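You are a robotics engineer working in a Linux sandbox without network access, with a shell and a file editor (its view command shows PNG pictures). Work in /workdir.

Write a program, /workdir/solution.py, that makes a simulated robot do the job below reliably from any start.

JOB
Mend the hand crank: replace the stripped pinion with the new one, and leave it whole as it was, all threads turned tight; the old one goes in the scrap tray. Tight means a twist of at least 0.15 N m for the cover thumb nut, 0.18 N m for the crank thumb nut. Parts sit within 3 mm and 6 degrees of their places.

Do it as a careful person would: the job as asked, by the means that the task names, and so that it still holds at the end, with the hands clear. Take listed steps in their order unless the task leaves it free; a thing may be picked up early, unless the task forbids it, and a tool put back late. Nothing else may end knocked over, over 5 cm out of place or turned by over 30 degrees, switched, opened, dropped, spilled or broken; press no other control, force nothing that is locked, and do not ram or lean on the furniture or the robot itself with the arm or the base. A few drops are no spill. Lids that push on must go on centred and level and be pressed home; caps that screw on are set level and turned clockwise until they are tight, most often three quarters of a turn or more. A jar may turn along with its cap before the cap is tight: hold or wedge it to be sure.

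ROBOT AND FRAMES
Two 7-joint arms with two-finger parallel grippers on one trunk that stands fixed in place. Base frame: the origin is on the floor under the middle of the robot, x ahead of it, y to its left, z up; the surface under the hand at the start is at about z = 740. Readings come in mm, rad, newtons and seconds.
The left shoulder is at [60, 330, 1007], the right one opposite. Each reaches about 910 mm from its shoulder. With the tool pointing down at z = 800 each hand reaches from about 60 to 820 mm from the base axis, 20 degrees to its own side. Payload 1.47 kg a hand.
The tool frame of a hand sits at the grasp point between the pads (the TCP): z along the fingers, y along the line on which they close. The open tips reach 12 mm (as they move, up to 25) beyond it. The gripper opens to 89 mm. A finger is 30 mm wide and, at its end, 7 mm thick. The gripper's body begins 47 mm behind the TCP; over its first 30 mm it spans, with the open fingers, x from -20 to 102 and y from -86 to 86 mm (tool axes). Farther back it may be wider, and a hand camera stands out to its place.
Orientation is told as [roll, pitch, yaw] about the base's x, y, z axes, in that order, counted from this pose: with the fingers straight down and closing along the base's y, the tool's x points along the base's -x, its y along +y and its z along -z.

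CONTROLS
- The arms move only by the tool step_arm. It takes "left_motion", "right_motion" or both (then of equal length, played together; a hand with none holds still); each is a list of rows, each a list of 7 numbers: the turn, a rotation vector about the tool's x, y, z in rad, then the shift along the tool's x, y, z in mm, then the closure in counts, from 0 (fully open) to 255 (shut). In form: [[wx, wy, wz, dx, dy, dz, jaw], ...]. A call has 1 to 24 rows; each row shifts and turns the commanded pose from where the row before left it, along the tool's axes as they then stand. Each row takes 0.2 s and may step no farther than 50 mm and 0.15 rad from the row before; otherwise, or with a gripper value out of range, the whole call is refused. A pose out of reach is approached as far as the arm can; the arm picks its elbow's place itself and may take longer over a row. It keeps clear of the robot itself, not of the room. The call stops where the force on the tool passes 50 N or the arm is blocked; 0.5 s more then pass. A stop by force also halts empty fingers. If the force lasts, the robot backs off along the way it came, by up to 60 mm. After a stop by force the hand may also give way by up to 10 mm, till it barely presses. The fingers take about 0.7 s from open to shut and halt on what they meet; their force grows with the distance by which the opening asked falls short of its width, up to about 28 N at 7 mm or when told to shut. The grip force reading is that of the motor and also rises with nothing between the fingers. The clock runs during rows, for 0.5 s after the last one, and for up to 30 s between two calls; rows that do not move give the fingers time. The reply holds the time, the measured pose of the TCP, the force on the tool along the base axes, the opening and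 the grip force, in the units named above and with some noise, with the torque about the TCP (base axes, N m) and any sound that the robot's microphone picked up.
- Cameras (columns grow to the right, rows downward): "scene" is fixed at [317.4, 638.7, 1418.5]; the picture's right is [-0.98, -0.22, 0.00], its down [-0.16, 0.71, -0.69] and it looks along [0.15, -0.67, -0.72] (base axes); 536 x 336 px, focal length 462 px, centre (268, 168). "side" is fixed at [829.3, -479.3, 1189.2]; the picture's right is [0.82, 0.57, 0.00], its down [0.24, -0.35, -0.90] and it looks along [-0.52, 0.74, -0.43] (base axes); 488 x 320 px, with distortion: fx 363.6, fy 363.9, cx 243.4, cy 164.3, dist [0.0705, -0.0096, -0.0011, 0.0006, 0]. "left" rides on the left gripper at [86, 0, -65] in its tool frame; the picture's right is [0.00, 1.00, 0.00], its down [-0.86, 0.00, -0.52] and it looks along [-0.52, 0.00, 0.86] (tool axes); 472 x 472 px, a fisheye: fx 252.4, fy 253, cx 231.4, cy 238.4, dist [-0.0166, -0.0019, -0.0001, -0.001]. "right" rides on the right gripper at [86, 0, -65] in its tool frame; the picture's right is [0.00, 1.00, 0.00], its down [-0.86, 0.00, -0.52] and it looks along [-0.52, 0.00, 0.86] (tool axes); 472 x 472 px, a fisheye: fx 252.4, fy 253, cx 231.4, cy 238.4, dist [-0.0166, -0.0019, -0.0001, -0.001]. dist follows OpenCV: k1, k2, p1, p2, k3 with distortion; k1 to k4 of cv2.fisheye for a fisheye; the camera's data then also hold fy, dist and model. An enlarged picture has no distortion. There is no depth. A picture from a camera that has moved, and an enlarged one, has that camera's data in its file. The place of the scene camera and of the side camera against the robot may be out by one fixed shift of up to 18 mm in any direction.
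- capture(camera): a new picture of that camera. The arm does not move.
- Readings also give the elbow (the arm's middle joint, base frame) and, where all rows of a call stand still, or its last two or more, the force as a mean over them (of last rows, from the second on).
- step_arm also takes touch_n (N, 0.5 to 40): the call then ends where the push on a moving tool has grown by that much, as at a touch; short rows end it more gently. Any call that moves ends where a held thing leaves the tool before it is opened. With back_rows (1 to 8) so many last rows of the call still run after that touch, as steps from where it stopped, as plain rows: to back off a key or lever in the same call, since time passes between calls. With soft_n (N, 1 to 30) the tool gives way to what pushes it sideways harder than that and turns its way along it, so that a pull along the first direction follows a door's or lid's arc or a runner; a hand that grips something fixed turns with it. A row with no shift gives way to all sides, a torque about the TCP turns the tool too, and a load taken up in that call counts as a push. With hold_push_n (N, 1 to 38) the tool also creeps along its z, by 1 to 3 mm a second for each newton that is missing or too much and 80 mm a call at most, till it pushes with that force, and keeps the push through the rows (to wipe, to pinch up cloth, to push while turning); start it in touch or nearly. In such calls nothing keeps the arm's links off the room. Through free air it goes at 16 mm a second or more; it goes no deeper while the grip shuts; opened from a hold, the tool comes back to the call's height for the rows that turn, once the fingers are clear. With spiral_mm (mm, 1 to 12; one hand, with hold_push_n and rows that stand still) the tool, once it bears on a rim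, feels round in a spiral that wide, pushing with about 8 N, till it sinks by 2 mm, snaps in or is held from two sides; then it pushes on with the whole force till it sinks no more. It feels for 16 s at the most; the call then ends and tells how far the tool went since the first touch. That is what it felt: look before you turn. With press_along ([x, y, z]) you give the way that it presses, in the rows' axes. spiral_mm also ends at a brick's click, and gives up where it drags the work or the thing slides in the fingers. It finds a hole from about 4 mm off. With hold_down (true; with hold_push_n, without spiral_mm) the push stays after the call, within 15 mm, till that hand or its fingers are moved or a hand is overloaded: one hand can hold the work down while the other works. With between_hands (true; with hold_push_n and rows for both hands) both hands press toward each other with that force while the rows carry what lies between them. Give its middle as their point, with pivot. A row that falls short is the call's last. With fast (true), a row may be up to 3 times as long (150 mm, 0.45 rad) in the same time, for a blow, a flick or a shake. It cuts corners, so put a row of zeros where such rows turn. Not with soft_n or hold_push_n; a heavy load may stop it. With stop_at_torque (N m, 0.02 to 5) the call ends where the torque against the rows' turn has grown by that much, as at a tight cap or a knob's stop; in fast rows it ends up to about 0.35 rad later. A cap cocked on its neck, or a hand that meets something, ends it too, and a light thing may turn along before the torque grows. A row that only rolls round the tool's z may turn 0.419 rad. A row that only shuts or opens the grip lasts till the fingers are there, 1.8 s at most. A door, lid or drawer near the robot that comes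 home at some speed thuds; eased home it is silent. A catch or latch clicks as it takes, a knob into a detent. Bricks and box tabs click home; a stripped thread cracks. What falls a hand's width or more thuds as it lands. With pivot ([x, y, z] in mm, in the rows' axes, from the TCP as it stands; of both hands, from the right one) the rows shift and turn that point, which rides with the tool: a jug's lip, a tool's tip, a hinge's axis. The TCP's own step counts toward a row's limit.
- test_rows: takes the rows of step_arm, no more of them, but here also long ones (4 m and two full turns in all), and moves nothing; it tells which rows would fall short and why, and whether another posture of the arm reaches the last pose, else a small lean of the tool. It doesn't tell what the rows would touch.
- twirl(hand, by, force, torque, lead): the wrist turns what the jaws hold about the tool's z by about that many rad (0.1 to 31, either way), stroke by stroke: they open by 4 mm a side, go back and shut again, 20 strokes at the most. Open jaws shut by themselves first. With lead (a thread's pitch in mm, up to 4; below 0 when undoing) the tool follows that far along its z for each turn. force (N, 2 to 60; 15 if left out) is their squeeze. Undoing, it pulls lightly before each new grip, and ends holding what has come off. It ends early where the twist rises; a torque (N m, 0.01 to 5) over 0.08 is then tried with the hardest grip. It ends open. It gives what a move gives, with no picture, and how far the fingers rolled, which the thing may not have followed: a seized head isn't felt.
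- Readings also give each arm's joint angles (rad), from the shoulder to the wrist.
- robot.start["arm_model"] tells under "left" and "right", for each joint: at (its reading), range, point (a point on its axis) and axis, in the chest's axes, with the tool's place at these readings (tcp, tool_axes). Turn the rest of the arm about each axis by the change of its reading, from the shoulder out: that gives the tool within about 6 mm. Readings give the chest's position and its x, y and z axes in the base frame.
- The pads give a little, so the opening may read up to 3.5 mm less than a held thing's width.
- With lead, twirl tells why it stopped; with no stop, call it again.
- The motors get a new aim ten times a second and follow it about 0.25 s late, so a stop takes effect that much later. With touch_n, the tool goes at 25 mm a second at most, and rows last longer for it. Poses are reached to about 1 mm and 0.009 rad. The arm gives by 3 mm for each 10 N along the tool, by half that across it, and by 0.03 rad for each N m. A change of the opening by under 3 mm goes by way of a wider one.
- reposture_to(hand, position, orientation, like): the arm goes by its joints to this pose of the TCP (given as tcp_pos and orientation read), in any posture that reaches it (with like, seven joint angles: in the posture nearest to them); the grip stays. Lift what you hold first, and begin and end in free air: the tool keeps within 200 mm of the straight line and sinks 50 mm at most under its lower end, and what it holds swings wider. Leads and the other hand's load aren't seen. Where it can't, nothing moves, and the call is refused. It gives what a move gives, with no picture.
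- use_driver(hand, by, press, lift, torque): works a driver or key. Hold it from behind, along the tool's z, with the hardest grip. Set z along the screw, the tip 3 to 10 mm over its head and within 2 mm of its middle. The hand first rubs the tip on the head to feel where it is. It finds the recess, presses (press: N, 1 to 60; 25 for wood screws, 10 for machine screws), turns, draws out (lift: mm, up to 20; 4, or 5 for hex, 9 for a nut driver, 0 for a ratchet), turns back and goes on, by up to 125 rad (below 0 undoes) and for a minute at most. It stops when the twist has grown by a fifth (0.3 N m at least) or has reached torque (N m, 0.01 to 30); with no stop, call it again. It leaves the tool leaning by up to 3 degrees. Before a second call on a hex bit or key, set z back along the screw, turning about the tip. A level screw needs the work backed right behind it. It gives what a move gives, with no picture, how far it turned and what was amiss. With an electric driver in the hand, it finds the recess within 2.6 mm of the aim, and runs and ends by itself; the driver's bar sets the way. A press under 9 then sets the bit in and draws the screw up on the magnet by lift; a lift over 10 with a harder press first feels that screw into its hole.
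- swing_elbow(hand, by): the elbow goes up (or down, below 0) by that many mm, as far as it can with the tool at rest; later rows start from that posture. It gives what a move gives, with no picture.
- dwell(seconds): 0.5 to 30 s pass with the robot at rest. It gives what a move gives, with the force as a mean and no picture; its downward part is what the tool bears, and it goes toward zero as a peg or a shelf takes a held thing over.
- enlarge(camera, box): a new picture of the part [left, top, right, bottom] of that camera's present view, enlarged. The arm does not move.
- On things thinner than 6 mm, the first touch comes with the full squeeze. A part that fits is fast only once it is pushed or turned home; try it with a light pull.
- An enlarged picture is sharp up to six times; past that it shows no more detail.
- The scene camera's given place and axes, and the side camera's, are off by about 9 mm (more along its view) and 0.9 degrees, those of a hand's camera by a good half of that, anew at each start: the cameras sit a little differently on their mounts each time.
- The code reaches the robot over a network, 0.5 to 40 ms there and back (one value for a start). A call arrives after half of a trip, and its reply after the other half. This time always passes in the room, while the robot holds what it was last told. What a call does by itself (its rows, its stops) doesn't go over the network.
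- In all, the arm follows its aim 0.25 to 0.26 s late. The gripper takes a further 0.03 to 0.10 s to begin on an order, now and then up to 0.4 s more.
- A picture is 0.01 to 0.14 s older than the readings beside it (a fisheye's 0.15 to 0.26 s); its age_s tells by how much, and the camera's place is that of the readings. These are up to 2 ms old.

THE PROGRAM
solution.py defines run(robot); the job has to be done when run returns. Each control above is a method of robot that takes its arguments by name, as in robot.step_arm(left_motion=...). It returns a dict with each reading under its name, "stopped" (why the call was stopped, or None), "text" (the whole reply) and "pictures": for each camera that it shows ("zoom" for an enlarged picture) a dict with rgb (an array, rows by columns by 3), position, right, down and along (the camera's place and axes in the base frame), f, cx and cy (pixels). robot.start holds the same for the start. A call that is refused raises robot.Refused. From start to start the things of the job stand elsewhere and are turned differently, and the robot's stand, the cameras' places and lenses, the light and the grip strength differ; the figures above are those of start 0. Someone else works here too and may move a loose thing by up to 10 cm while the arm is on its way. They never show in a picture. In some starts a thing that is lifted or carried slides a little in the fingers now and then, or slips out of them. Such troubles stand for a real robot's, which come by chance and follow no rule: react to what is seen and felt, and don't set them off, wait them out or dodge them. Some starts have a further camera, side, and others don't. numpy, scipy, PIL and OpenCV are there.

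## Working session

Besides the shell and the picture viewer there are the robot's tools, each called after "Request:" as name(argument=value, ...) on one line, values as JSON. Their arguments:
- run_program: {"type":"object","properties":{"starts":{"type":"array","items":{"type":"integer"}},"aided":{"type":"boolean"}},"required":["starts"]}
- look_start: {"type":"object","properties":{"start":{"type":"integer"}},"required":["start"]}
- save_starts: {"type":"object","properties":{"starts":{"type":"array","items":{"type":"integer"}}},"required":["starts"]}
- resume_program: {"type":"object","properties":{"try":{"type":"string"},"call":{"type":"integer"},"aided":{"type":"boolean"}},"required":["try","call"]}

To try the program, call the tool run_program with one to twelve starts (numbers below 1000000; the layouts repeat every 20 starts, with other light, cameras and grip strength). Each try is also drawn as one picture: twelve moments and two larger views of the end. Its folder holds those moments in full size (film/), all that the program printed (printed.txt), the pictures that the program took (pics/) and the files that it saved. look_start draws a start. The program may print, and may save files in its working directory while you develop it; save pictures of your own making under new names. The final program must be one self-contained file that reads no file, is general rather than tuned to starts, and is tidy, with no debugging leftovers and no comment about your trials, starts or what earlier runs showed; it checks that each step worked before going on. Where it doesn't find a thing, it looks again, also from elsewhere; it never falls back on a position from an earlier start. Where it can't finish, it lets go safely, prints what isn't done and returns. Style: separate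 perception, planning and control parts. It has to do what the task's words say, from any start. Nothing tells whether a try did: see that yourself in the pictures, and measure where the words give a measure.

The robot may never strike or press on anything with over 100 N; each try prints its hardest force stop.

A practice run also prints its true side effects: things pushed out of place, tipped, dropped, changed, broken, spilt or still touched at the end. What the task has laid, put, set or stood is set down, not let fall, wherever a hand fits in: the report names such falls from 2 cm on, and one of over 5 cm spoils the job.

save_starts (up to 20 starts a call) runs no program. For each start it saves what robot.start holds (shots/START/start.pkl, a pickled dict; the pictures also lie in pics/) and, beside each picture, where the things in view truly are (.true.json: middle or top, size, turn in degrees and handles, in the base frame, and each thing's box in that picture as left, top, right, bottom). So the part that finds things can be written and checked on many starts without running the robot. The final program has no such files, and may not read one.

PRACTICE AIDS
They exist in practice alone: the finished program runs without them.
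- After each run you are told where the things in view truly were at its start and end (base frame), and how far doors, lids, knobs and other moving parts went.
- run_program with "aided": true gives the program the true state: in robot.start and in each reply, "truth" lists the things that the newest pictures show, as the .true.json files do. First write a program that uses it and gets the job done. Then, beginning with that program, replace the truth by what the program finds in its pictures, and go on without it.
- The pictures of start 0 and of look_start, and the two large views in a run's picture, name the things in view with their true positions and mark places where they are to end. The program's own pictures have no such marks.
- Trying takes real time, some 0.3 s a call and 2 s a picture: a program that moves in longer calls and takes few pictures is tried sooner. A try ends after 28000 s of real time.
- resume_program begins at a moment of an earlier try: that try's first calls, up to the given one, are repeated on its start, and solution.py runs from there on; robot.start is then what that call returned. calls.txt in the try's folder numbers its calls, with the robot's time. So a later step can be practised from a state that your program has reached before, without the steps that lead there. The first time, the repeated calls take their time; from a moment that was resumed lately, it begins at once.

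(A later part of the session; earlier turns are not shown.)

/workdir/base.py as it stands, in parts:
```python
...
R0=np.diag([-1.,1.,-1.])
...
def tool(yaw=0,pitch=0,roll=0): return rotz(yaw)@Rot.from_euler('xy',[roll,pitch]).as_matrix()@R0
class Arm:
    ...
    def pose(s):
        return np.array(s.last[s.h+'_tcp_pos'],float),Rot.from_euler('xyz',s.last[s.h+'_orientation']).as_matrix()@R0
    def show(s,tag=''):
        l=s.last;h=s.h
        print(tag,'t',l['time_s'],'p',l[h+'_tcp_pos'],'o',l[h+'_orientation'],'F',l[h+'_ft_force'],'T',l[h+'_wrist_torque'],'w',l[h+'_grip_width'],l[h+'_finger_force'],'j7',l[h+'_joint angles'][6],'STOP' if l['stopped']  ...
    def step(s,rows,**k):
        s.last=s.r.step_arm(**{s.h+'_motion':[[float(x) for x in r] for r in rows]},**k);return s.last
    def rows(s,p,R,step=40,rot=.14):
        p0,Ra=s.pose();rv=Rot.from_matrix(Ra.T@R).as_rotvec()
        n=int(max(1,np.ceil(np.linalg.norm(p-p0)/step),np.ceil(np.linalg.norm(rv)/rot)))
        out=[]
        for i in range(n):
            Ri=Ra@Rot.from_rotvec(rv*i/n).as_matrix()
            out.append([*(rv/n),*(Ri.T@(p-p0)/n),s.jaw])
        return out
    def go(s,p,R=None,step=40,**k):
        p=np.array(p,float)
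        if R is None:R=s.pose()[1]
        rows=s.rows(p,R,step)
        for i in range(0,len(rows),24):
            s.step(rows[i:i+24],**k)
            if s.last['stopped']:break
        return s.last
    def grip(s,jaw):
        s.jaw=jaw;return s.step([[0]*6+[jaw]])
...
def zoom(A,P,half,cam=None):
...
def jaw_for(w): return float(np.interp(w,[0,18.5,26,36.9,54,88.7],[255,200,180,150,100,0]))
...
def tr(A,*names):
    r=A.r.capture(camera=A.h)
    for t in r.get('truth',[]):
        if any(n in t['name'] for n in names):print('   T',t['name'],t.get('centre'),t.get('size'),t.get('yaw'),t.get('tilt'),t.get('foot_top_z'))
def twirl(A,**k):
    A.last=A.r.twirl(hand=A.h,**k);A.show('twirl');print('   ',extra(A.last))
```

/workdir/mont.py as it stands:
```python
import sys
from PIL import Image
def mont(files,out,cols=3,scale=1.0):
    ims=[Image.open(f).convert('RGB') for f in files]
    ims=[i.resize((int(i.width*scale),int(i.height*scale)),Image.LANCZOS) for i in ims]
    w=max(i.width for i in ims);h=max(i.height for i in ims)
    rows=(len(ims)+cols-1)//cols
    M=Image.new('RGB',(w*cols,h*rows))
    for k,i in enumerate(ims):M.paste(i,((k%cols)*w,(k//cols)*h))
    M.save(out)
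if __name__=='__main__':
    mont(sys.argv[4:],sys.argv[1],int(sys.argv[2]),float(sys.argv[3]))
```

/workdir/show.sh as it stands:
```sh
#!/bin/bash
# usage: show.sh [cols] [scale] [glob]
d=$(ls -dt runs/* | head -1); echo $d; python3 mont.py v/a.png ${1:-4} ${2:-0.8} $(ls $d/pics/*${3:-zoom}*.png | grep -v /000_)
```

```bash
cd /workdir; ./show.sh; d=$(ls -dt runs/* | head -1); head -c 1500 $d/printed.txt; cat $d/calls.txt
```

```text
runs/004_start0
 t 1.6 p [464.0, 232.4, 919.7] o [0.0, 0.003, 0.002] F [-0.1, -0.3, -0.5] T [0.01, 0.05, -0.01] w 41.2 0.0 j7 -2.655  
 t 2.9 p [464.8, 232.1, 881.3] o [0.0, 0.001, 0.002] F [-0.4, -0.1, -0.1] T [0.0, -0.01, -0.01] w 41.2 0.0 j7 -2.733  
 t 5.1 p [463.5, 231.4, 857.5] o [0.002, -0.005, -0.007] F [0.7, -0.1, -0.3] T [0.03, -0.01, 0.0] w 41.2 0.0 j7 -2.829  
grip t 6.2 p [463.5, 231.8, 857.6] o [0.002, -0.005, -0.007] F [-0.1, 1.1, -0.1] T [0.0, 0.01, 0.02] w 27.1 28.1 j7 -2.827  
twirl t 29.6 p [463.7, 231.9, 858.9] o [-0.002, 0.007, 3.135] F [-0.6, 0.1, -0.2] T [-0.03, 0.02, -0.01] w 40.2 0.1 j7 0.255  
    fingers rolled: -6.283 | strokes: 3
   T hand crank body [464.0, 231.0, 796.0] [168.0, 100.0, 88.0] -64.0 0 [752.0, 840.0]
   T crank arm [452.0, 256.0, 842.0] [114.0, 26.0, 63.0] -64.0 3 [808.0, 877.0]
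   T crank thumb nut [464.0, 232.0, 836.0] [27.0, 27.0, 14.0] -64.0 0 [829.0, 843.0]
twirl t 65.3 p [463.9, 232.0, 859.8] o [-0.005, 0.008, 3.128] F [-0.4, -0.8, 0.1] T [0.0, -0.03, 0.04] w 40.2 0.1 j7 0.243  
    fingers rolled: -6.283 | strokes: 4
   T hand crank body [464.0, 231.0, 796.0] [168.0, 100.0, 88.0] -64.0 0 [752.0, 840.0]
   T crank arm [452.0, 256.0, 842.0] [114.0, 26.0, 63.0] -64.0 3 [808.0, 877.0]
   T crank thumb nut [464.0, 232.0, 837.0] [27.0, 27.0, 14.0] -64.0 0 [830.0, 844.0]
twirl t 130.3 p [463.9, 232.0, 863.7] o [-0.002, 0.009, -0.721] F [-0.3, 0.4, 0.3] T [-0.02, -0.02, 0.0] w 39.6 0.1 j7 2.662  
    fingers rolled: -15.01 | strokes: 6
   T hand cra1 1.6 s step_arm
2 2.9 s step_arm
3 5.1 s step_arm
4 5.1 s enlarge
5 6.2 s step_arm
6 6.2 s enlarge
7 29.6 s twirl
8 29.6 s capture
9 65.3 s twirl
10 65.3 s capture
11 65.4 s enlarge
12 130.3 s twirl
13 130.3 s capture
14 130.4 s enlarge
```

View /workdir/v/a.png

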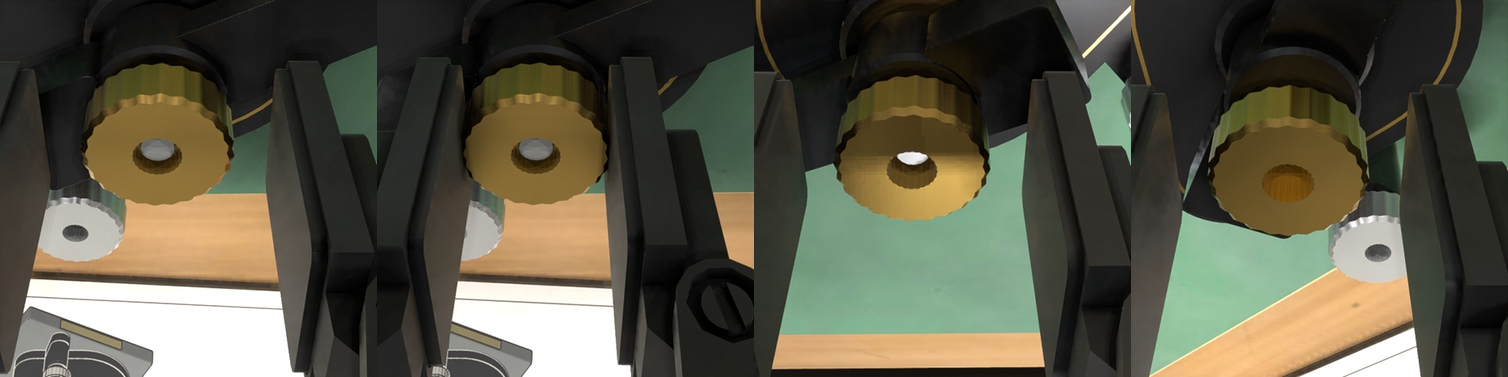

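```bash
cd /workdir; cat > prog.py <<'E'
def run(robot):
    L=Arm(robot,'left')
    for i in range(5):
        twirl(L,by=-31,lead=-1.25,force=25);tr(L,'crank t','crank arm','body')
        if L.last['left_grip_width']<30:break
    zoom(L,[464,232,845],30)
    L.jaw=255
    p,R=L.pose()
    L.go(p+[0,0,30],R,step=5);L.show();tr(L,'crank t')
    zoom(L,[464,232,850],40)
    L.go([464,232,930],tool(0));L.show()
    L.go([330,150,850],tool(0));L.show()
    L.go([330,150,790],tool(0),step=20);L.show()
    L.go([330,150,770],tool(0),step=1,touch_n=3);L.show()
    L.grip(jaw_for(42));L.show()
    L.go([330,150,900],tool(0));L.show();tr(L,'crank t')
    L.go([520,231,900],tool(0));L.show()
    zoom(L,[464,232,830],40)
    zoom(L,[464,232,830],90)
E
cat base.py prog.py > solution.py
```

```text
(no output)
```

Request:
resume_program(try="004_start0", call=14, aided=true)

```text
start 0: the program crashed; ended at 203 s after 2 calls; force stops 0; side effects: hc nut is still touched; picture: runs/005_start0/film.png
truly, at the start (base frame, mm): hand crank body middle [464.0, 231.0, 796.0], turned -64.0 degrees; new pinion middle [500.0, 78.0, 760.0], turned 137.0 degrees; gear cover middle [469.0, 221.0, 793.0], turned -64.0 degrees; crank arm middle [453.0, 254.0, 843.0], turned -64.0 degrees; cover thumb nut middle [447.0, 173.0, 806.0], turned -64.0 degrees; cover thumb nut middle [521.0, 208.0, 806.0], turned -64.0 degrees; crank thumb nut middle [464.0, 232.0, 835.0], turned -64.0 degrees; scrap top [500.0, -89.0, 756.0], turned 104.0 degrees; scrap tray middle [500.0, -89.0, 763.0], turned 104.0 degrees; hand crank board middle [425.0, 90.0, 755.0], turned -90.0 degrees; hand crank leaflet middle [725.0, 82.0, 873.0], turned -96.0 degrees
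truly, at the end (base frame, mm): hand crank body middle [464.0, 231.0, 796.0], turned -64.0 degrees; new pinion middle [500.0, 78.0, 760.0], turned 137.0 degrees; gear cover middle [469.0, 221.0, 793.0], turned -64.0 degrees; crank arm middle [452.0, 256.0, 842.0], turned -64.0 degrees; cover thumb nut middle [447.0, 173.0, 806.0], turned -64.0 degrees; cover thumb nut middle [521.0, 209.0, 806.0], turned -64.0 degrees; crank thumb nut middle [464.0, 232.0, 847.0], turned -100.0 degrees; scrap top [500.0, -89.0, 756.0], turned 104.0 degrees; hand crank board middle [425.0, 90.0, 755.0], turned -90.0 degrees; hand crank leaflet middle [725.0, 82.0, 873.0], turned -96.0 degrees; scrap tray middle [500.0, -89.0, 763.0], turned 104.0 degrees; red t-shirt middle [615.0, 626.0, 776.0]; cream mending basket middle [610.0, 624.0, 770.0], turned -90.0 degrees
twirl t 203.0 p [464.0, 231.6, 870.0] o [-0.009, -0.003, -0.722] F [0.3, 0.6, -0.7] T [-0.02, 0.03, 0.01] w 26.8 28.6 j7 2.642 STOP it has come off its thread and is still held
    fingers rolled: -15.708 | strokes: 6 | stopped: it has come off its thread and is still held
   T hand crank body [464.0, 231.0, 796.0] [168.0, 100.0, 88.0] -64.0 0 [752.0, 840.0]
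   T crank arm [452.0, 256.0, 842.0] [114.0, 26.0, 63.0] -64.0 3 [808.0, 877.0]
   T crank thumb nut [464.0, 232.0, 847.0] [27.0, 27.0, 14.0] -100.0 1 [840.0, 854.0]
Traceback (most recent call last):
  File "solution.py", line 69, in run
    zoom(L,[464,232,845],30)
    ~~~~^^^^^^^^^^^^^^^^^^^^
  File "solution.py", line 44, in zoom
    pic=dict(A.r.start['pictures'][cam])
             ~~~~~~~~~~~~~~~~~~~~~^^^^^
KeyError: 'left'
```

```bash
cd /workdir; ./show.sh 4 1; d=$(ls -dt runs/* | head -1); tail -3 $d/calls.txt
```

```text
runs/005_start0
14 130.1 s enlarge
15 203.0 s twirl
16 203.1 s capture
```

View /workdir/v/a.png

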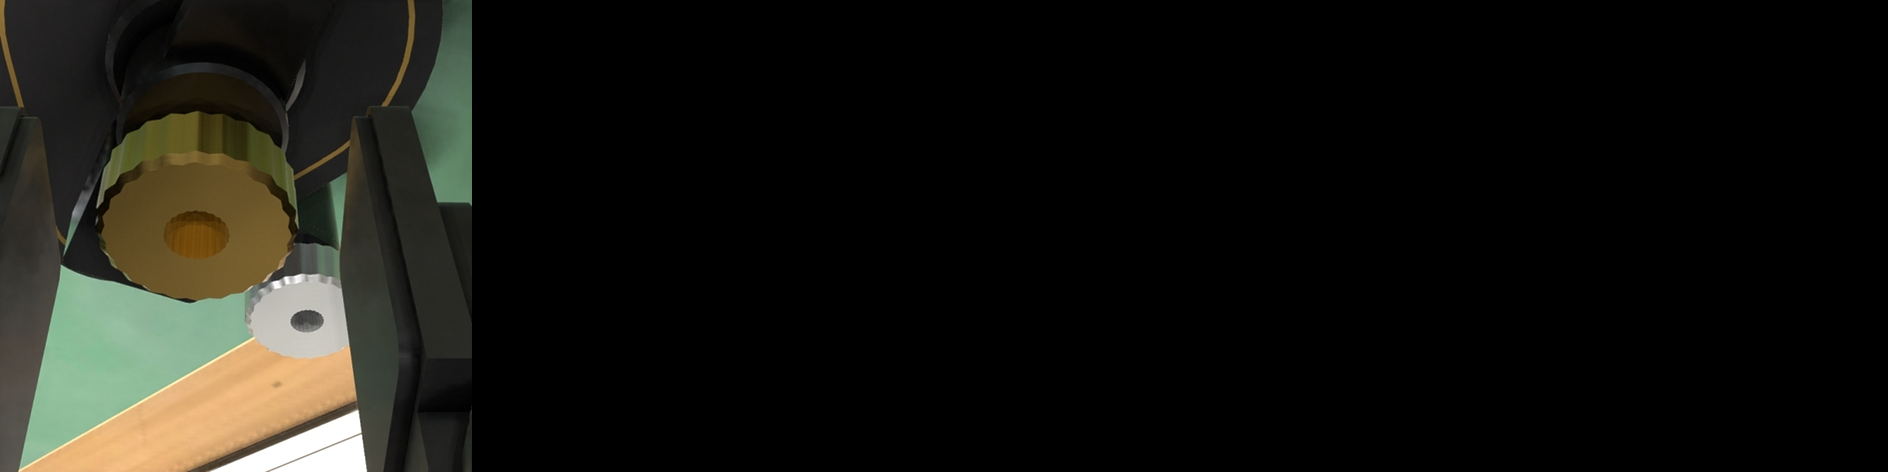

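```bash
cd /workdir; python3 - <<'E'
s=open('base.py').read()
s=s.replace("pic=dict(A.r.start['pictures'][cam])","pic=dict(pickle.load(open('/workdir/shots/0/start.pkl','rb'))['pictures'][cam])")
open('base.py','w').write(s)
E
cat > prog.py <<'E'
def run(robot):
    L=Arm(robot,'left')
    zoom(L,[464,232,845],30)
    L.jaw=255
    p,R=L.pose()
    L.go(p+[0,0,30],R,step=5);L.show();tr(L,'crank t')
    zoom(L,[464,232,870],40)
    L.go([464,232,930],tool(0));L.show()
    L.go([330,150,850],tool(0));L.show()
    L.go([330,150,790],tool(0),step=20);L.show()
    L.go([330,150,770],tool(0),step=1,touch_n=3);L.show()
    L.grip(jaw_for(42));L.show()
    L.go([330,150,900],tool(0));L.show();tr(L,'crank t')
    L.go([520,231,920],tool(0));L.show()
    zoom(L,[464,232,830],30)
    zoom(L,[464,232,830],90)
    # crank arm: close across it, camera on the pinion's side
    yaw=np.radians(-64+180)
    L.go([464,232,920],tool(yaw));L.show()
    zoom(L,[464,232,830],60)
    L.go([464,232,870],tool(yaw),step=10);L.show()
    L.go([464,232,840],tool(yaw),step=3,touch_n=5);L.show()
    zoom(L,[464,232,830],60)
    L.grip(255);L.show();tr(L,'crank a')
    zoom(L,[464,232,830],60)
    L.go([464,232,880],tool(yaw),step=2,touch_n=10);L.show();tr(L,'crank a','large')
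    zoom(L,[464,232,860],60)
    zoom(L,[464,232,830],60,'side')
E
cat base.py prog.py > solution.py
```

```text
(no output)
```

Request:
resume_program(try="005_start0", call=16, aided=true)

```text
start 0: the program ran to its end; ended at 229 s after 28 calls; force stops 0; side effects: none; picture: runs/006_start0/film.png
truly, at the start (base frame, mm): hand crank body middle [464.0, 231.0, 796.0], turned -64.0 degrees; new pinion middle [500.0, 78.0, 760.0], turned 137.0 degrees; gear cover middle [469.0, 221.0, 793.0], turned -64.0 degrees; crank arm middle [453.0, 254.0, 843.0], turned -64.0 degrees; cover thumb nut middle [447.0, 173.0, 806.0], turned -64.0 degrees; cover thumb nut middle [521.0, 208.0, 806.0], turned -64.0 degrees; crank thumb nut middle [464.0, 232.0, 835.0], turned -64.0 degrees; scrap top [500.0, -89.0, 756.0], turned 104.0 degrees; scrap tray middle [500.0, -89.0, 763.0], turned 104.0 degrees; hand crank board middle [425.0, 90.0, 755.0], turned -90.0 degrees; hand crank leaflet middle [725.0, 82.0, 873.0], turned -96.0 degrees
truly, at the end (base frame, mm): hand crank body middle [464.0, 231.0, 796.0], turned -64.0 degrees; new pinion middle [500.0, 78.0, 760.0], turned 137.0 degrees; gear cover middle [469.0, 221.0, 793.0], turned -64.0 degrees; crank arm middle [452.0, 256.0, 842.0], turned -64.0 degrees; cover thumb nut middle [447.0, 173.0, 806.0], turned -64.0 degrees; cover thumb nut middle [521.0, 209.0, 806.0], turned -64.0 degrees; crank thumb nut middle [330.0, 150.0, 759.0], turned -59.0 degrees; scrap top [500.0, -89.0, 756.0], turned 104.0 degrees; hand crank board middle [425.0, 90.0, 755.0], turned -90.0 degrees; hand crank leaflet middle [725.0, 82.0, 873.0], turned -96.0 degrees; scrap tray middle [500.0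, -89.0, 763.0], turned 104.0 degrees; red t-shirt middle [615.0, 626.0, 776.0]; cream mending basket middle [610.0, 624.0, 770.0], turned -90.0 degrees
 t 204.9 p [464.6, 232.4, 900.0] o [-0.009, -0.003, -0.723] F [0.1, 0.7, 0.5] T [0.01, 0.02, -0.01] w 27.1 27.6 j7 2.635  
   T crank thumb nut [464.0, 233.0, 877.0] [27.0, 27.0, 14.0] -100.0 1 [870.0, 884.0]
 t 207.0 p [463.3, 232.1, 930.8] o [0.0, 0.0, 0.002] F [-0.1, 0.2, -0.9] T [0.01, -0.03, -0.03] w 27.1 27.5 j7 3.058  
 t 208.5 p [329.6, 150.2, 850.3] o [0.0, 0.0, 0.002] F [1.0, 0.3, 0.2] T [-0.01, -0.01, 0.01] w 27.1 28.2 j7 3.023  
 t 209.9 p [329.9, 149.3, 789.4] o [0.0, 0.002, 0.002] F [-0.3, 0.3, -0.1] T [0.04, -0.04, 0.02] w 27.1 27.8 j7 2.965  
 t 212.3 p [330.6, 149.7, 781.9] o [0.0, 0.0, 0.002] F [0.4, -0.2, 0.3] T [0.0, 0.02, 0.02] w 27.1 27.6 j7 2.951 STOP stopped in row 9 (left hand): the force on the tool changed by as much as was asked; the commanded pose now lies on the row's line, as far along as the tool got
 t 213.2 p [330.6, 149.7, 781.9] o [0.0, 0.0, 0.002] F [0.0, 0.4, 0.1] T [0.03, 0.03, 0.01] w 41.7 0.1 j7 2.951  
 t 214.3 p [329.8, 150.0, 900.4] o [0.0, -0.003, -0.007] F [0.2, 1.5, 0.7] T [-0.04, 0.03, -0.01] w 41.7 0.1 j7 3.019  
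   T crank thumb nut [330.0, 150.0, 759.0] [27.0, 27.0, 14.0] -59.0 0 [752.0, 766.0]
 t 216.1 p [520.4, 229.9, 920.3] o [0.0, 0.002, -0.002] F [-0.3, -1.1, -0.5] T [0.05, -0.02, 0.02] w 41.7 0.0 j7 2.824  
 t 217.8 p [502.7, 231.3, 920.1] o [0.002, -0.007, 0.626] F [-0.4, -0.3, 0.8] T [-0.03, 0.0, -0.01] w 41.7 0.0 j7 3.067  
 t 218.5 p [502.7, 231.5, 919.9] o [-0.002, 0.002, 0.627] F [-0.2, 0.2, -0.9] T [-0.01, 0.01, 0.03] w 41.7 0.0 j7 3.063  
 t 221.0 p [501.3, 233.5, 919.3] o [-0.002, 0.002, 0.627] F [-0.3, 0.1, 0.3] T [0.01, -0.02, 0.03] w 41.7 0.0 j7 3.058  
 t 222.2 p [501.3, 233.4, 919.3] o [-0.002, 0.002, 0.627] F [0.5, 0.3, -0.3] T [-0.01, 0.0, 0.01] w 0.0 20.3 j7 3.058  
   T crank arm [452.0, 256.0, 842.0] [114.0, 26.0, 63.0] -64.0 3 [808.0, 877.0]
 t 228.9 p [498.8, 234.9, 918.4] o [0.002, 0.009, 0.635] F [0.0, 0.2, 0.8] T [-0.02, -0.03, 0.01] w 0.0 19.9 j7 3.06  
   T crank arm [452.0, 256.0, 842.0] [114.0, 26.0, 63.0] -64.0 3 [808.0, 877.0]
```

```bash
cd /workdir; ./show.sh 5 0.8; d=$(ls -dt runs/* | head -1); tail -3 $d/calls.txt
```

```text
runs/006_start0
42 228.9 s capture
43 229.0 s enlarge
44 229.0 s enlarge
```

View /workdir/v/a.png

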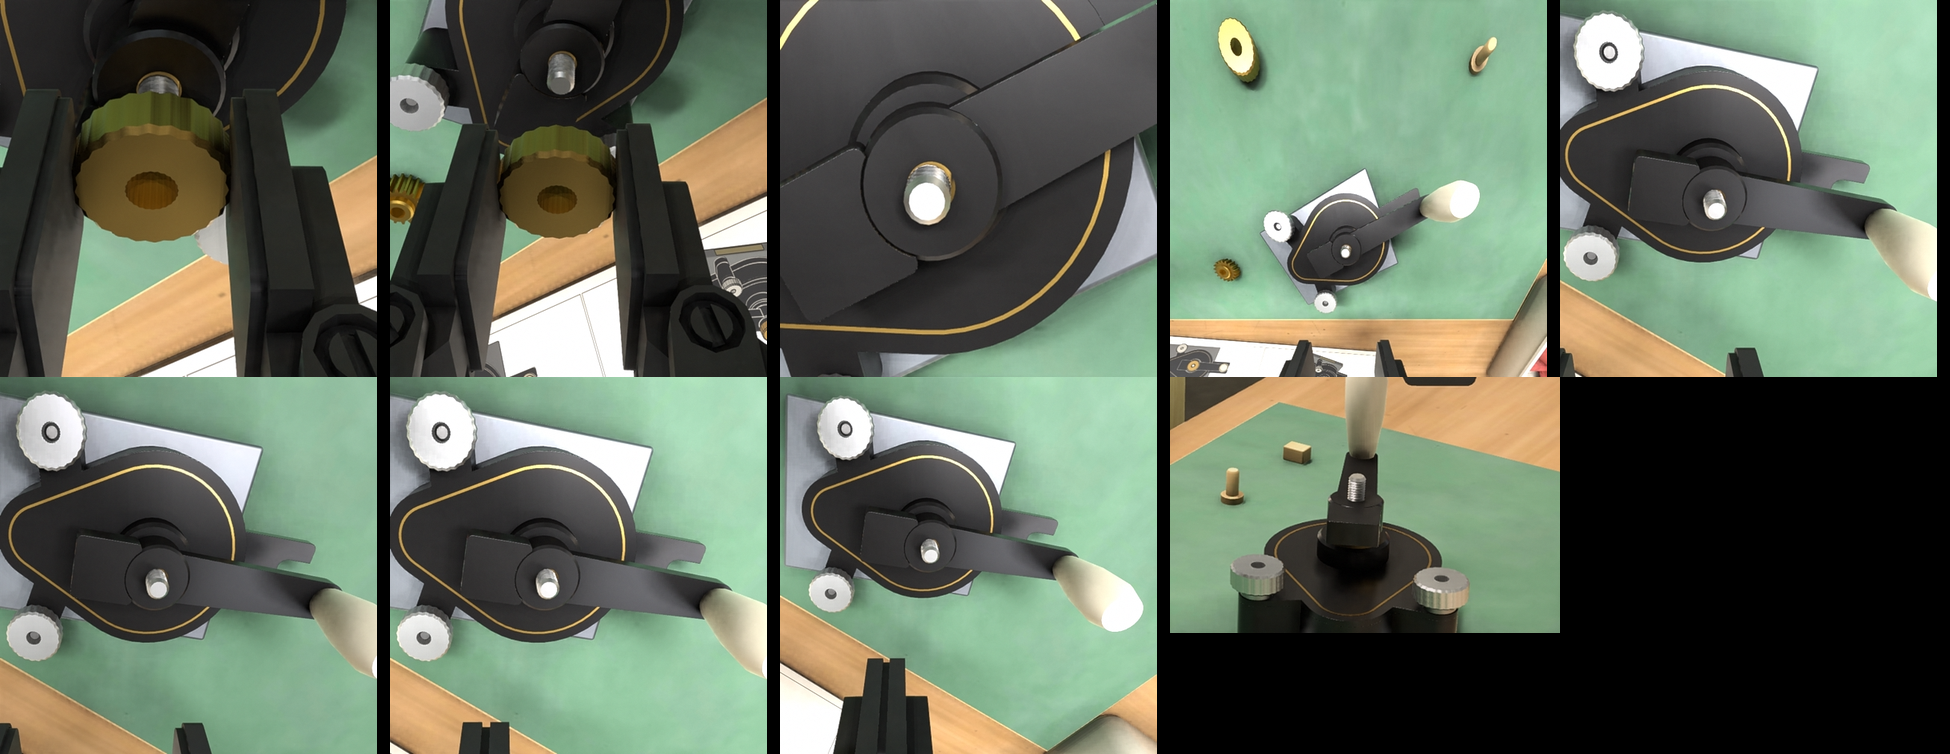

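```bash
cd /workdir; python3 - <<'E'
s=open('base.py').read()
a=s.index('    def rows(s');b=s.index('    def grip(')
s=s[:a]+'''    def sync(s):
        s.p,R=s.pose();e=Rot.from_matrix(R@R0.T).as_euler('xyz')
        j=s.last[s.h+'_joint angles'][6]
        ref=j+2.85 if s.h=='left' else -(j+2.5)
        s.yaw=e[2]+2*np.pi*np.round((ref-e[2])/2/np.pi);s.pitch=e[1];s.roll=e[0]
    def go(s,p,yaw=None,pitch=0,step=40,**k):
        if not hasattr(s,'p'):s.sync()
        p=np.array(p,float);yaw=s.yaw if yaw is None else yaw
        a=np.array([s.yaw,s.pitch,s.roll]);b=np.array([yaw,pitch,0])
        n=int(max(1,np.ceil(np.linalg.norm(p-s.p)/step),np.ceil(np.linalg.norm(b-a)/.14)))
        rows=[]
        for i in range(n):
            Ra=tool(*(a+(b-a)*i/n));Rb=tool(*(a+(b-a)*(i+1)/n))
            rows.append([*Rot.from_matrix(Ra.T@Rb).as_rotvec(),*(Ra.T@(p-s.p)/n),s.jaw])
        s.p=p;s.yaw,s.pitch,s.roll=b
        for i in range(0,len(rows),24):
            s.step(rows[i:i+24],**k)
            if s.last['stopped']:
                s.sync();break
        return s.last
'''+s[b:]
s=s.replace("A.show('twirl');","A.sync();A.show('twirl');")
s=s.replace("'STOP' if l['stopped'] else '',l['stopped'] or '')","('STOP '+l['stopped'][:80]) if l['stopped'] else '')")
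s+='''
O=np.array([464.,232.,0]);B=np.radians(-64.3);U=np.array([np.cos(B),np.sin(B),0]);V=np.array([-U[1],U[0],0])
def at(u,v,z):return O+u*U+v*V+[0,0,z]
Y0=B+np.pi
'''
open('base.py','w').write(s)
E
cat > prog.py <<'E'
def run(robot):
    L=Arm(robot,'left');L.jaw=jaw_for(36)
    L.go(at(60,0,930),Y0);L.show()
    zoom(L,at(0,0,830),70)
    L.go(at(-28,0,900),Y0);L.show()
    L.go(at(-28,0,838),Y0,step=3,touch_n=5);L.show()
    zoom(L,at(0,0,830),40)
    L.grip(255);L.show();tr(L,'crank a')
    L.go(at(-28,0,880),Y0,step=2,touch_n=10);L.show();tr(L,'crank a','large')
    zoom(L,at(0,0,850),40)
    zoom(L,[464,232,830],60,'side')
    L.go(at(-28,0,910),Y0);
    L.go([400,400,910],np.pi/2);L.show()
    L.go([400,400,795],np.pi/2,step=20);L.show()
    L.go([400,400,770],np.pi/2,step=1,touch_n=3);L.show();tr(L,'crank a')
    L.grip(jaw_for(40));L.show()
    L.go([400,400,900]);tr(L,'crank a')
    zoom(L,[400,400,760],60)
    # cover nut
    L.jaw=jaw_for(36)
    L.go(at(46,-41,900),Y0);
    L.go(at(46,-41,850),5.3);L.show()
    L.go(at(46,-41,829),step=3,touch_n=5);L.show()
    zoom(L,at(46,-41,810),30)
    twirl(L,by=-1,lead=-1,force=25,torque=0.6);tr(L,'cover t')
    for i in range(4):
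        L.jaw=jaw_for(33)
        j=L.last['left_joint angles'][6];n=int((2.9-j)/.418)
        L.step([[0,0,-.418,0,0,0,L.jaw]]*n+[[0]*6+[255]]);L.show('back')
        n=13
        L.step([[0,0,.418,0,0,0,255]]*0+[[0,0,0,0,0,-.5,255]])
        break
E
cat base.py prog.py > solution.py
```

```text
(no output)
```

Request:
resume_program(try="006_start0", call=32, aided=true)

```text
start 0: the program ran to its end; ended at 265 s after 29 calls; force stops 0; side effects: hc nut is still touched; picture: runs/007_start0/film.png
truly, at the start (base frame, mm): hand crank body middle [464.0, 231.0, 796.0], turned -64.0 degrees; new pinion middle [500.0, 78.0, 760.0], turned 137.0 degrees; gear cover middle [469.0, 221.0, 793.0], turned -64.0 degrees; crank arm middle [453.0, 254.0, 843.0], turned -64.0 degrees; cover thumb nut middle [447.0, 173.0, 806.0], turned -64.0 degrees; cover thumb nut middle [521.0, 208.0, 806.0], turned -64.0 degrees; crank thumb nut middle [464.0, 232.0, 835.0], turned -64.0 degrees; scrap top [500.0, -89.0, 756.0], turned 104.0 degrees; scrap tray middle [500.0, -89.0, 763.0], turned 104.0 degrees; hand crank board middle [425.0, 90.0, 755.0], turned -90.0 degrees; hand crank leaflet middle [725.0, 82.0, 873.0], turned -96.0 degrees
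truly, at the end (base frame, mm): hand crank body middle [464.0, 231.0, 796.0], turned -64.0 degrees; large gear middle [464.0, 232.0, 795.0], turned -64.0 degrees; new pinion middle [500.0, 78.0, 760.0], turned 137.0 degrees; gear cover middle [469.0, 221.0, 793.0], turned -64.0 degrees; crank arm middle [400.0, 399.0, 782.0], turned -90.0 degrees; cover thumb nut middle [447.0, 173.0, 806.0], turned -7.0 degrees; cover thumb nut middle [521.0, 209.0, 806.0], turned -64.0 degrees; crank thumb nut middle [330.0, 150.0, 759.0], turned -59.0 degrees; scrap top [500.0, -89.0, 756.0], turned 104.0 degrees; hand crank board middle [425.0, 90.0, 755.0], turned -90.0 degrees; scrap tray middle [500.0, -89.0, 763.0], turned 104.0 degrees; hand crank leaflet middle [725.0, 82.0, 873.0], turned -96.0 degrees
 t 225.9 p [489.2, 177.5, 931.5] o [0.005, 0.005, 2.012] F [-0.6, -0.5, -0.1] T [0.01, -0.02, 0.01] w 35.6 0.1 j7 -1.665 
 t 227.1 p [450.7, 257.0, 899.4] o [0.007, 0.007, 2.016] F [-0.2, 0.6, -0.9] T [0.01, -0.02, 0.01] w 35.6 0.1 j7 -1.88 
 t 231.8 p [450.9, 256.8, 837.2] o [0.007, 0.005, 2.016] F [1.0, 0.7, 0.4] T [0.04, -0.03, 0.0] w 35.6 0.0 j7 -1.873 
 t 232.9 p [451.1, 257.3, 837.4] o [0.005, 0.005, 2.017] F [1.6, 1.9, 0.5] T [0.07, 0.0, 0.09] w 19.3 28.2 j7 -1.871 
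   T crank arm [452.0, 255.0, 843.0] [114.0, 26.0, 63.0] -63.0 3 [808.0, 877.0]
 t 237.7 p [451.2, 257.3, 879.3] o [0.007, 0.005, 2.016] F [0.5, -0.6, -1.4] T [-0.02, 0.01, 0.01] w 19.3 27.4 j7 -1.876 
   T crank arm [452.0, 256.0, 884.0] [114.0, 26.0, 63.0] -64.0 3 [850.0, 919.0]
 t 239.9 p [399.9, 401.2, 908.9] o [0.005, 0.012, 1.564] F [0.1, -0.4, -1.7] T [0.0, 0.02, -0.01] w 19.3 27.7 j7 -2.707 
 t 241.6 p [399.2, 398.6, 792.4] o [0.0, 0.009, 1.566] F [-0.2, -0.6, -1.3] T [0.01, -0.01, -0.03] w 19.3 27.6 j7 -2.721 
 t 245.8 p [400.0, 399.8, 777.6] o [0.0, 0.009, 1.566] F [0.7, 0.3, 0.2] T [-0.01, 0.0, -0.01] w 19.3 27.6 j7 -2.726 STOP stopped in row 18 (left hand): the force on the tool changed by as much as was a
   T crank arm [400.0, 398.0, 783.0] [114.0, 26.0, 63.0] -89.0 3 [748.0, 818.0]
 t 246.9 p [400.0, 399.8, 777.6] o [0.0, 0.009, 1.566] F [0.2, -0.3, 0.1] T [0.03, -0.01, 0.02] w 40.2 0.0 j7 -2.726 
   T crank arm [400.0, 398.0, 782.0] [114.0, 26.0, 63.0] -90.0 4 [747.0, 818.0]
 t 255.4 p [446.8, 172.2, 848.4] o [-0.002, 0.007, -0.983] F [0.3, 0.1, -0.2] T [0.01, -0.01, -0.01] w 35.9 0.2 j7 1.625 
 t 257.4 p [447.5, 172.7, 827.7] o [-0.003, 0.005, -0.981] F [0.1, -0.4, -0.7] T [0.02, 0.0, 0.02] w 35.9 0.0 j7 1.63 
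twirl t 263.7 p [447.3, 172.7, 828.0] o [-0.002, 0.003, 0.016] F [1.2, 0.1, 0.3] T [-0.03, -0.01, 0.01] w 37.5 0.0 j7 2.667 
    fingers rolled: -0.995 | strokes: 1
   T cover thumb nut [447.0, 173.0, 806.0] [25.0, 25.0, 14.0] -7.0 0 [799.0, 813.0]
   T cover thumb nut [521.0, 209.0, 806.0] [25.0, 25.0, 14.0] -64.0 0 [799.0, 813.0]
back t 264.7 p [447.3, 172.7, 828.0] o [-0.002, 0.003, 0.016] F [-0.9, -0.8, 0.6] T [0.06, -0.06, -0.01] w 25.0 27.9 j7 2.667
```

```bash
cd /workdir; ./show.sh 5 0.8; d=$(ls -dt runs/* | head -1); tail -12 $d/calls.txt
```

```text
runs/007_start0
50 246.9 s step_arm
51 248.3 s step_arm
52 248.3 s capture
53 248.3 s enlarge
54 250.1 s step_arm
55 255.4 s step_arm
56 257.4 s step_arm
57 257.4 s enlarge
58 263.7 s twirl
59 263.8 s capture
60 264.7 s step_arm
61 265.4 s step_arm
```

View /workdir/v/a.png

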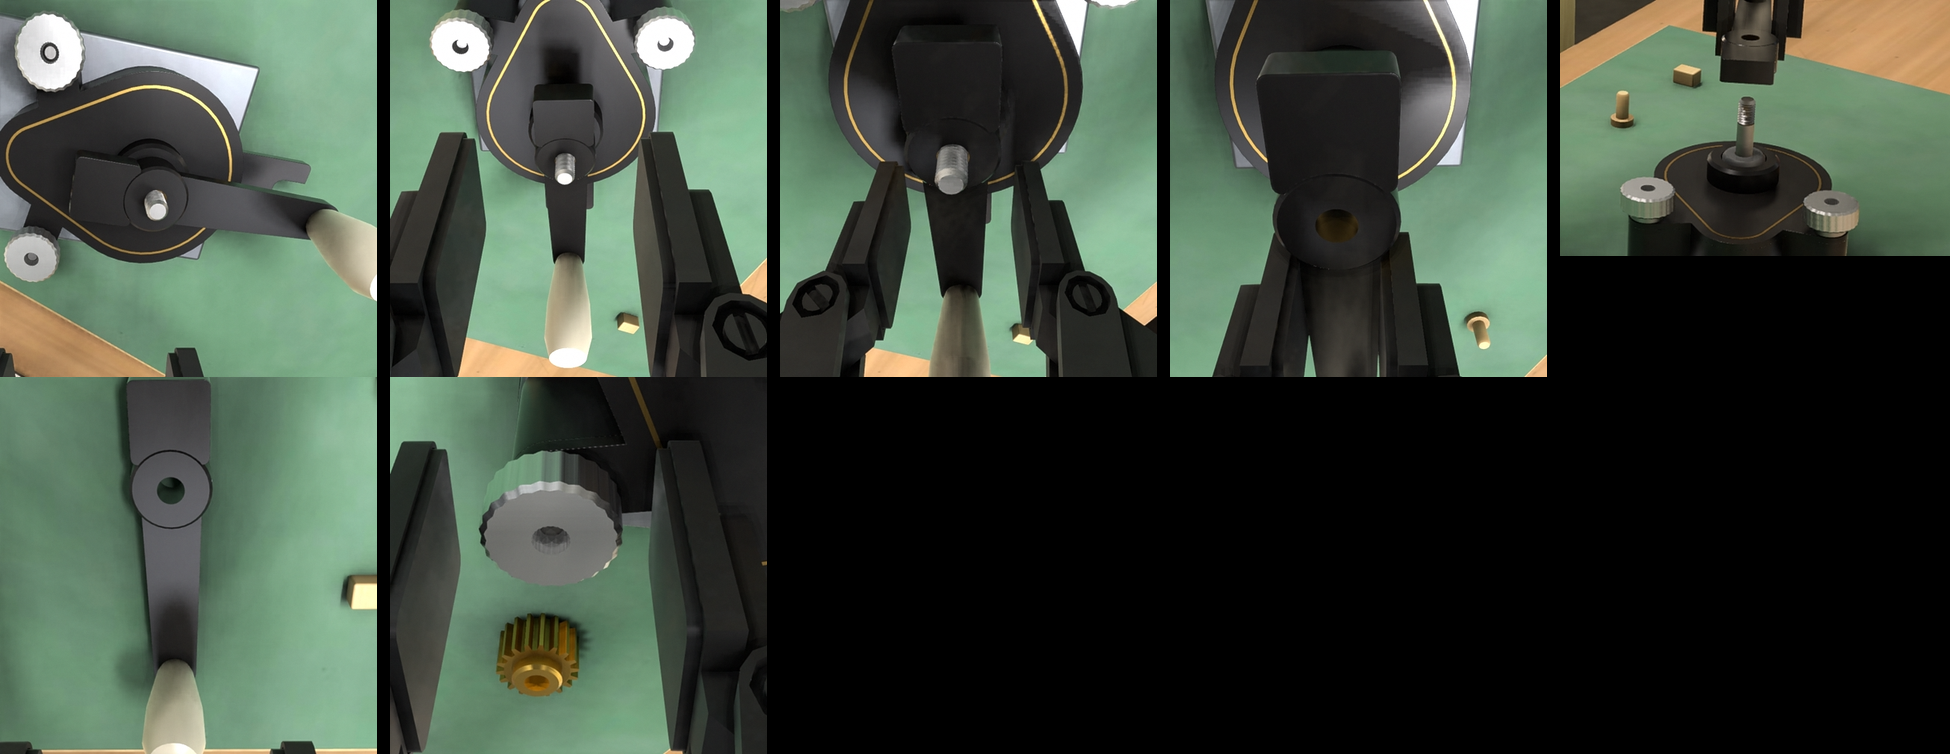

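```bash
cd /workdir; cat >> base.py <<'E'
def j7(A):return A.last[A.h+'_joint angles'][6]
def strokes(L,total,lead,w,push=0):
    # total<0 undoes
    sg=np.sign(total);done=0
    while done<abs(total)-.1:
        op=jaw_for(w+7)
        back=(2.7-sg*j7(L))
        n=int(np.ceil(back/.418))
        L.step([[0]*6+[op]]+[[0,0,-sg*back/n,0,0,0,op]]*n+[[0]*6+[op]]+[[0]*6+[255]]);L.show('  back')
        a=min(5.4,abs(total)-done);n=int(np.ceil(a/.418))
        L.step([[0,0,sg*a/n,0,0,sg*a/n*lead/2/np.pi,255]]*n,fast=True);L.show('  turn')
        if L.last['stopped']:break
        done+=a
    L.jaw=255;L.sync()
def park(L,xy,yaw,z,w):
    p=L.pose()[0]
    L.go([p[0],p[1],p[2]+15],step=5);L.go([p[0],p[1],930]);L.go([*xy,930],yaw);L.go([*xy,z+10],step=25)
    L.go([*xy,z-8],step=1.5,touch_n=3);L.show('down')
    L.grip(jaw_for(w));L.go([*xy,930])
E
cat > prog.py <<'E'
def run(robot):
    L=Arm(robot,'left');L.sync()
    strokes(L,-16,1.0,25);tr(L,'cover t')
    for i in range(4):
        twirl(L,by=-31,lead=-1,force=25);tr(L,'cover t')
        if L.last['stopped']:break
    L.jaw=255
    park(L,[330,220],2.5,778,40)
    L.jaw=jaw_for(36)
    L.go(at(46,41,930),2);L.go(at(46,41,850));L.go(at(46,41,829),step=3,touch_n=5);L.show()
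    strokes(L,-21,1.0,25);tr(L,'cover t')
    for i in range(4):
        twirl(L,by=-31,lead=-1,force=25);tr(L,'cover t')
        if L.last['stopped']:break
    L.jaw=255
    park(L,[330,290],2.5,778,40)
    L.jaw=jaw_for(46)
    L.go(at(85,0,900),Y0);L.show();zoom(L,at(15,0,800),70);zoom(L,at(0,0,810),25);zoom(L,at(46,41,800),20)
    L.go(at(0,0,900),Y0);L.go(at(0,0,850));L.go(at(0,0,826),step=3,touch_n=5);L.show()
    L.grip(255);L.show();zoom(L,at(15,0,800),70)
    L.go(at(0,0,900),step=3,touch_n=15);L.show();tr(L,'gear','pinion');zoom(L,at(15,0,875),70);robot.capture(camera='left')
    zoom(L,[464,232,830],70,'side')
    park(L,[500,380],Y0,778,50);tr(L,'gear','pinion')
    L.go(at(110,0,880),Y0);L.show();zoom(L,at(15,0,785),70);zoom(L,at(46,0,790),22);tr(L,'gear','pinion','body')
    L.go(at(46,0,860),Y0);L.show();zoom(L,at(46,0,790),30);zoom(L,[484,190,795],40,'side')
E
cat base.py prog.py > solution.py
```

```text
(no output)
```

Request:
resume_program(try="007_start0", call=61, aided=true)

```text
start 0: the program ran to its end; ended at 569 s after 72 calls; force stops 0; side effects: none; picture: runs/008_start0/film.png
truly, at the start (base frame, mm): hand crank body middle [464.0, 231.0, 796.0], turned -64.0 degrees; new pinion middle [500.0, 78.0, 760.0], turned 137.0 degrees; gear cover middle [469.0, 221.0, 793.0], turned -64.0 degrees; crank arm middle [453.0, 254.0, 843.0], turned -64.0 degrees; cover thumb nut middle [447.0, 173.0, 806.0], turned -64.0 degrees; cover thumb nut middle [521.0, 208.0, 806.0], turned -64.0 degrees; crank thumb nut middle [464.0, 232.0, 835.0], turned -64.0 degrees; scrap top [500.0, -89.0, 756.0], turned 104.0 degrees; scrap tray middle [500.0, -89.0, 763.0], turned 104.0 degrees; hand crank board middle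 [425.0, 90.0, 755.0], turned -90.0 degrees; hand crank leaflet middle [725.0, 82.0, 873.0], turned -96.0 degrees
truly, at the end (base frame, mm): hand crank body middle [464.0, 231.0, 796.0], turned -64.0 degrees; large gear middle [464.0, 232.0, 795.0], turned -64.0 degrees; new pinion middle [500.0, 78.0, 760.0], turned 137.0 degrees; gear cover middle [507.0, 369.0, 769.0], turned -64.0 degrees; crank arm middle [399.0, 399.0, 782.0], turned -90.0 degrees; cover thumb nut middle [330.0, 220.0, 759.0], turned 159.0 degrees; cover thumb nut middle [330.0, 289.0, 759.0], turned -81.0 degrees; crank thumb nut middle [330.0, 150.0, 759.0], turned -59.0 degrees; stripped pinion middle [485.0, 189.0, 786.0], turned -64.0 degrees; scrap top [500.0, -89.0, 756.0], turned 104.0 degrees; hand crank board middle [425.0, 90.0, 755.0], turned -90.0 degrees; hand crank leaflet middle [725.0, 82.0, 873.0], turned -96.0 degrees; scrap tray middle [500.0, -89.0, 763.0], turned 104.0 degrees
f its thread and is still held
    fingers rolled: -3.142 | strokes: 2 | stopped: it has come off its thread and is still held
   T cover thumb nut [330.0, 220.0, 759.0] [25.0, 25.0, 14.0] 159.0 0 [752.0, 766.0]
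   T cover thumb nut [521.0, 208.0, 817.0] [25.0, 25.0, 14.0] 101.0 2 [809.0, 824.0]
down t 540.1 p [329.9, 289.2, 783.9] o [0.002, 0.0, 2.504] F [0.4, 1.0, -0.4] T [0.01, 0.02, 0.0] w 24.6 27.7 j7 -0.216 STOP stopped in row 5 (left hand): the force on the tool changed by as much as was as
 t 545.0 p [501.0, 156.4, 900.3] o [-0.004, -0.002, 2.02] F [0.2, -0.2, 0.3] T [0.02, -0.02, -0.01] w 45.8 0.0 j7 -0.799 
 t 550.0 p [464.5, 232.3, 826.1] o [-0.002, -0.002, 2.02] F [-0.8, 0.1, 0.2] T [-0.04, 0.0, -0.03] w 45.8 0.1 j7 -0.93 
 t 551.0 p [464.3, 232.3, 826.1] o [-0.002, -0.002, 2.02] F [0.3, 0.1, 0.0] T [-0.04, 0.07, 0.01] w 34.0 28.0 j7 -0.93 
 t 557.1 p [464.4, 232.4, 900.9] o [-0.002, -0.003, 2.02] F [0.2, 1.0, -2.4] T [0.09, 0.03, -0.01] w 34.0 27.4 j7 -0.819 
   T large gear [464.0, 232.0, 795.0] [71.0, 71.0, 34.0] -64.0 0 [778.0, 812.0]
   T new pinion [500.0, 78.0, 760.0] [24.0, 24.0, 16.0] 137.0 0 [752.0, 768.0]
   T gear cover [470.0, 221.0, 868.0] [109.0, 99.0, 34.0] -64.0 0 [850.0, 885.0]
   T stripped pinion [485.0, 189.0, 786.0] [24.0, 24.0, 16.0] -64.0 0 [778.0, 794.0]
down t 563.3 p [501.7, 380.5, 799.6] o [-0.002, 0.0, 2.019] F [0.0, 0.5, 0.9] T [0.08, 0.11, -0.04] w 34.0 28.6 j7 -1.487 STOP stopped in row 2 (left hand): the force on the tool changed by as much as was as
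   T large gear [464.0, 232.0, 795.0] [71.0, 71.0, 34.0] -64.0 0 [778.0, 812.0]
   T new pinion [500.0, 78.0, 760.0] [24.0, 24.0, 16.0] 137.0 0 [752.0, 768.0]
   T gear cover [507.0, 369.0, 769.0] [109.0, 99.0, 34.0] -64.0 0 [752.0, 786.0]
   T stripped pinion [485.0, 189.0, 786.0] [24.0, 24.0, 16.0] -64.0 0 [778.0, 794.0]
 t 568.3 p [509.6, 133.7, 880.3] o [-0.002, 0.0, 2.021] F [0.3, -0.6, 0.6] T [-0.03, -0.02, -0.03] w 49.6 0.0 j7 -0.829 
   T hand crank body [464.0, 231.0, 796.0] [168.0, 100.0, 88.0] -64.0 0 [752.0, 840.0]
   T large gear [464.0, 232.0, 795.0] [71.0, 71.0, 34.0] -64.0 0 [778.0, 812.0]
   T new pinion [500.0, 78.0, 760.0] [24.0, 24.0, 16.0] 137.0 0 [752.0, 768.0]
   T gear cover [507.0, 369.0, 769.0] [109.0, 99.0, 34.0] -64.0 0 [752.0, 786.0]
   T stripped pinion [485.0, 189.0, 786.0] [24.0, 24.0, 16.0] -64.0 0 [778.0, 794.0]
 t 569.3 p [481.6, 191.0, 859.3] o [-0.002, 0.004, 2.019] F [0.1, 0.5, 0.1] T [-0.02, -0.03, -0.04] w 49.6 0.1 j7 -0.864
```

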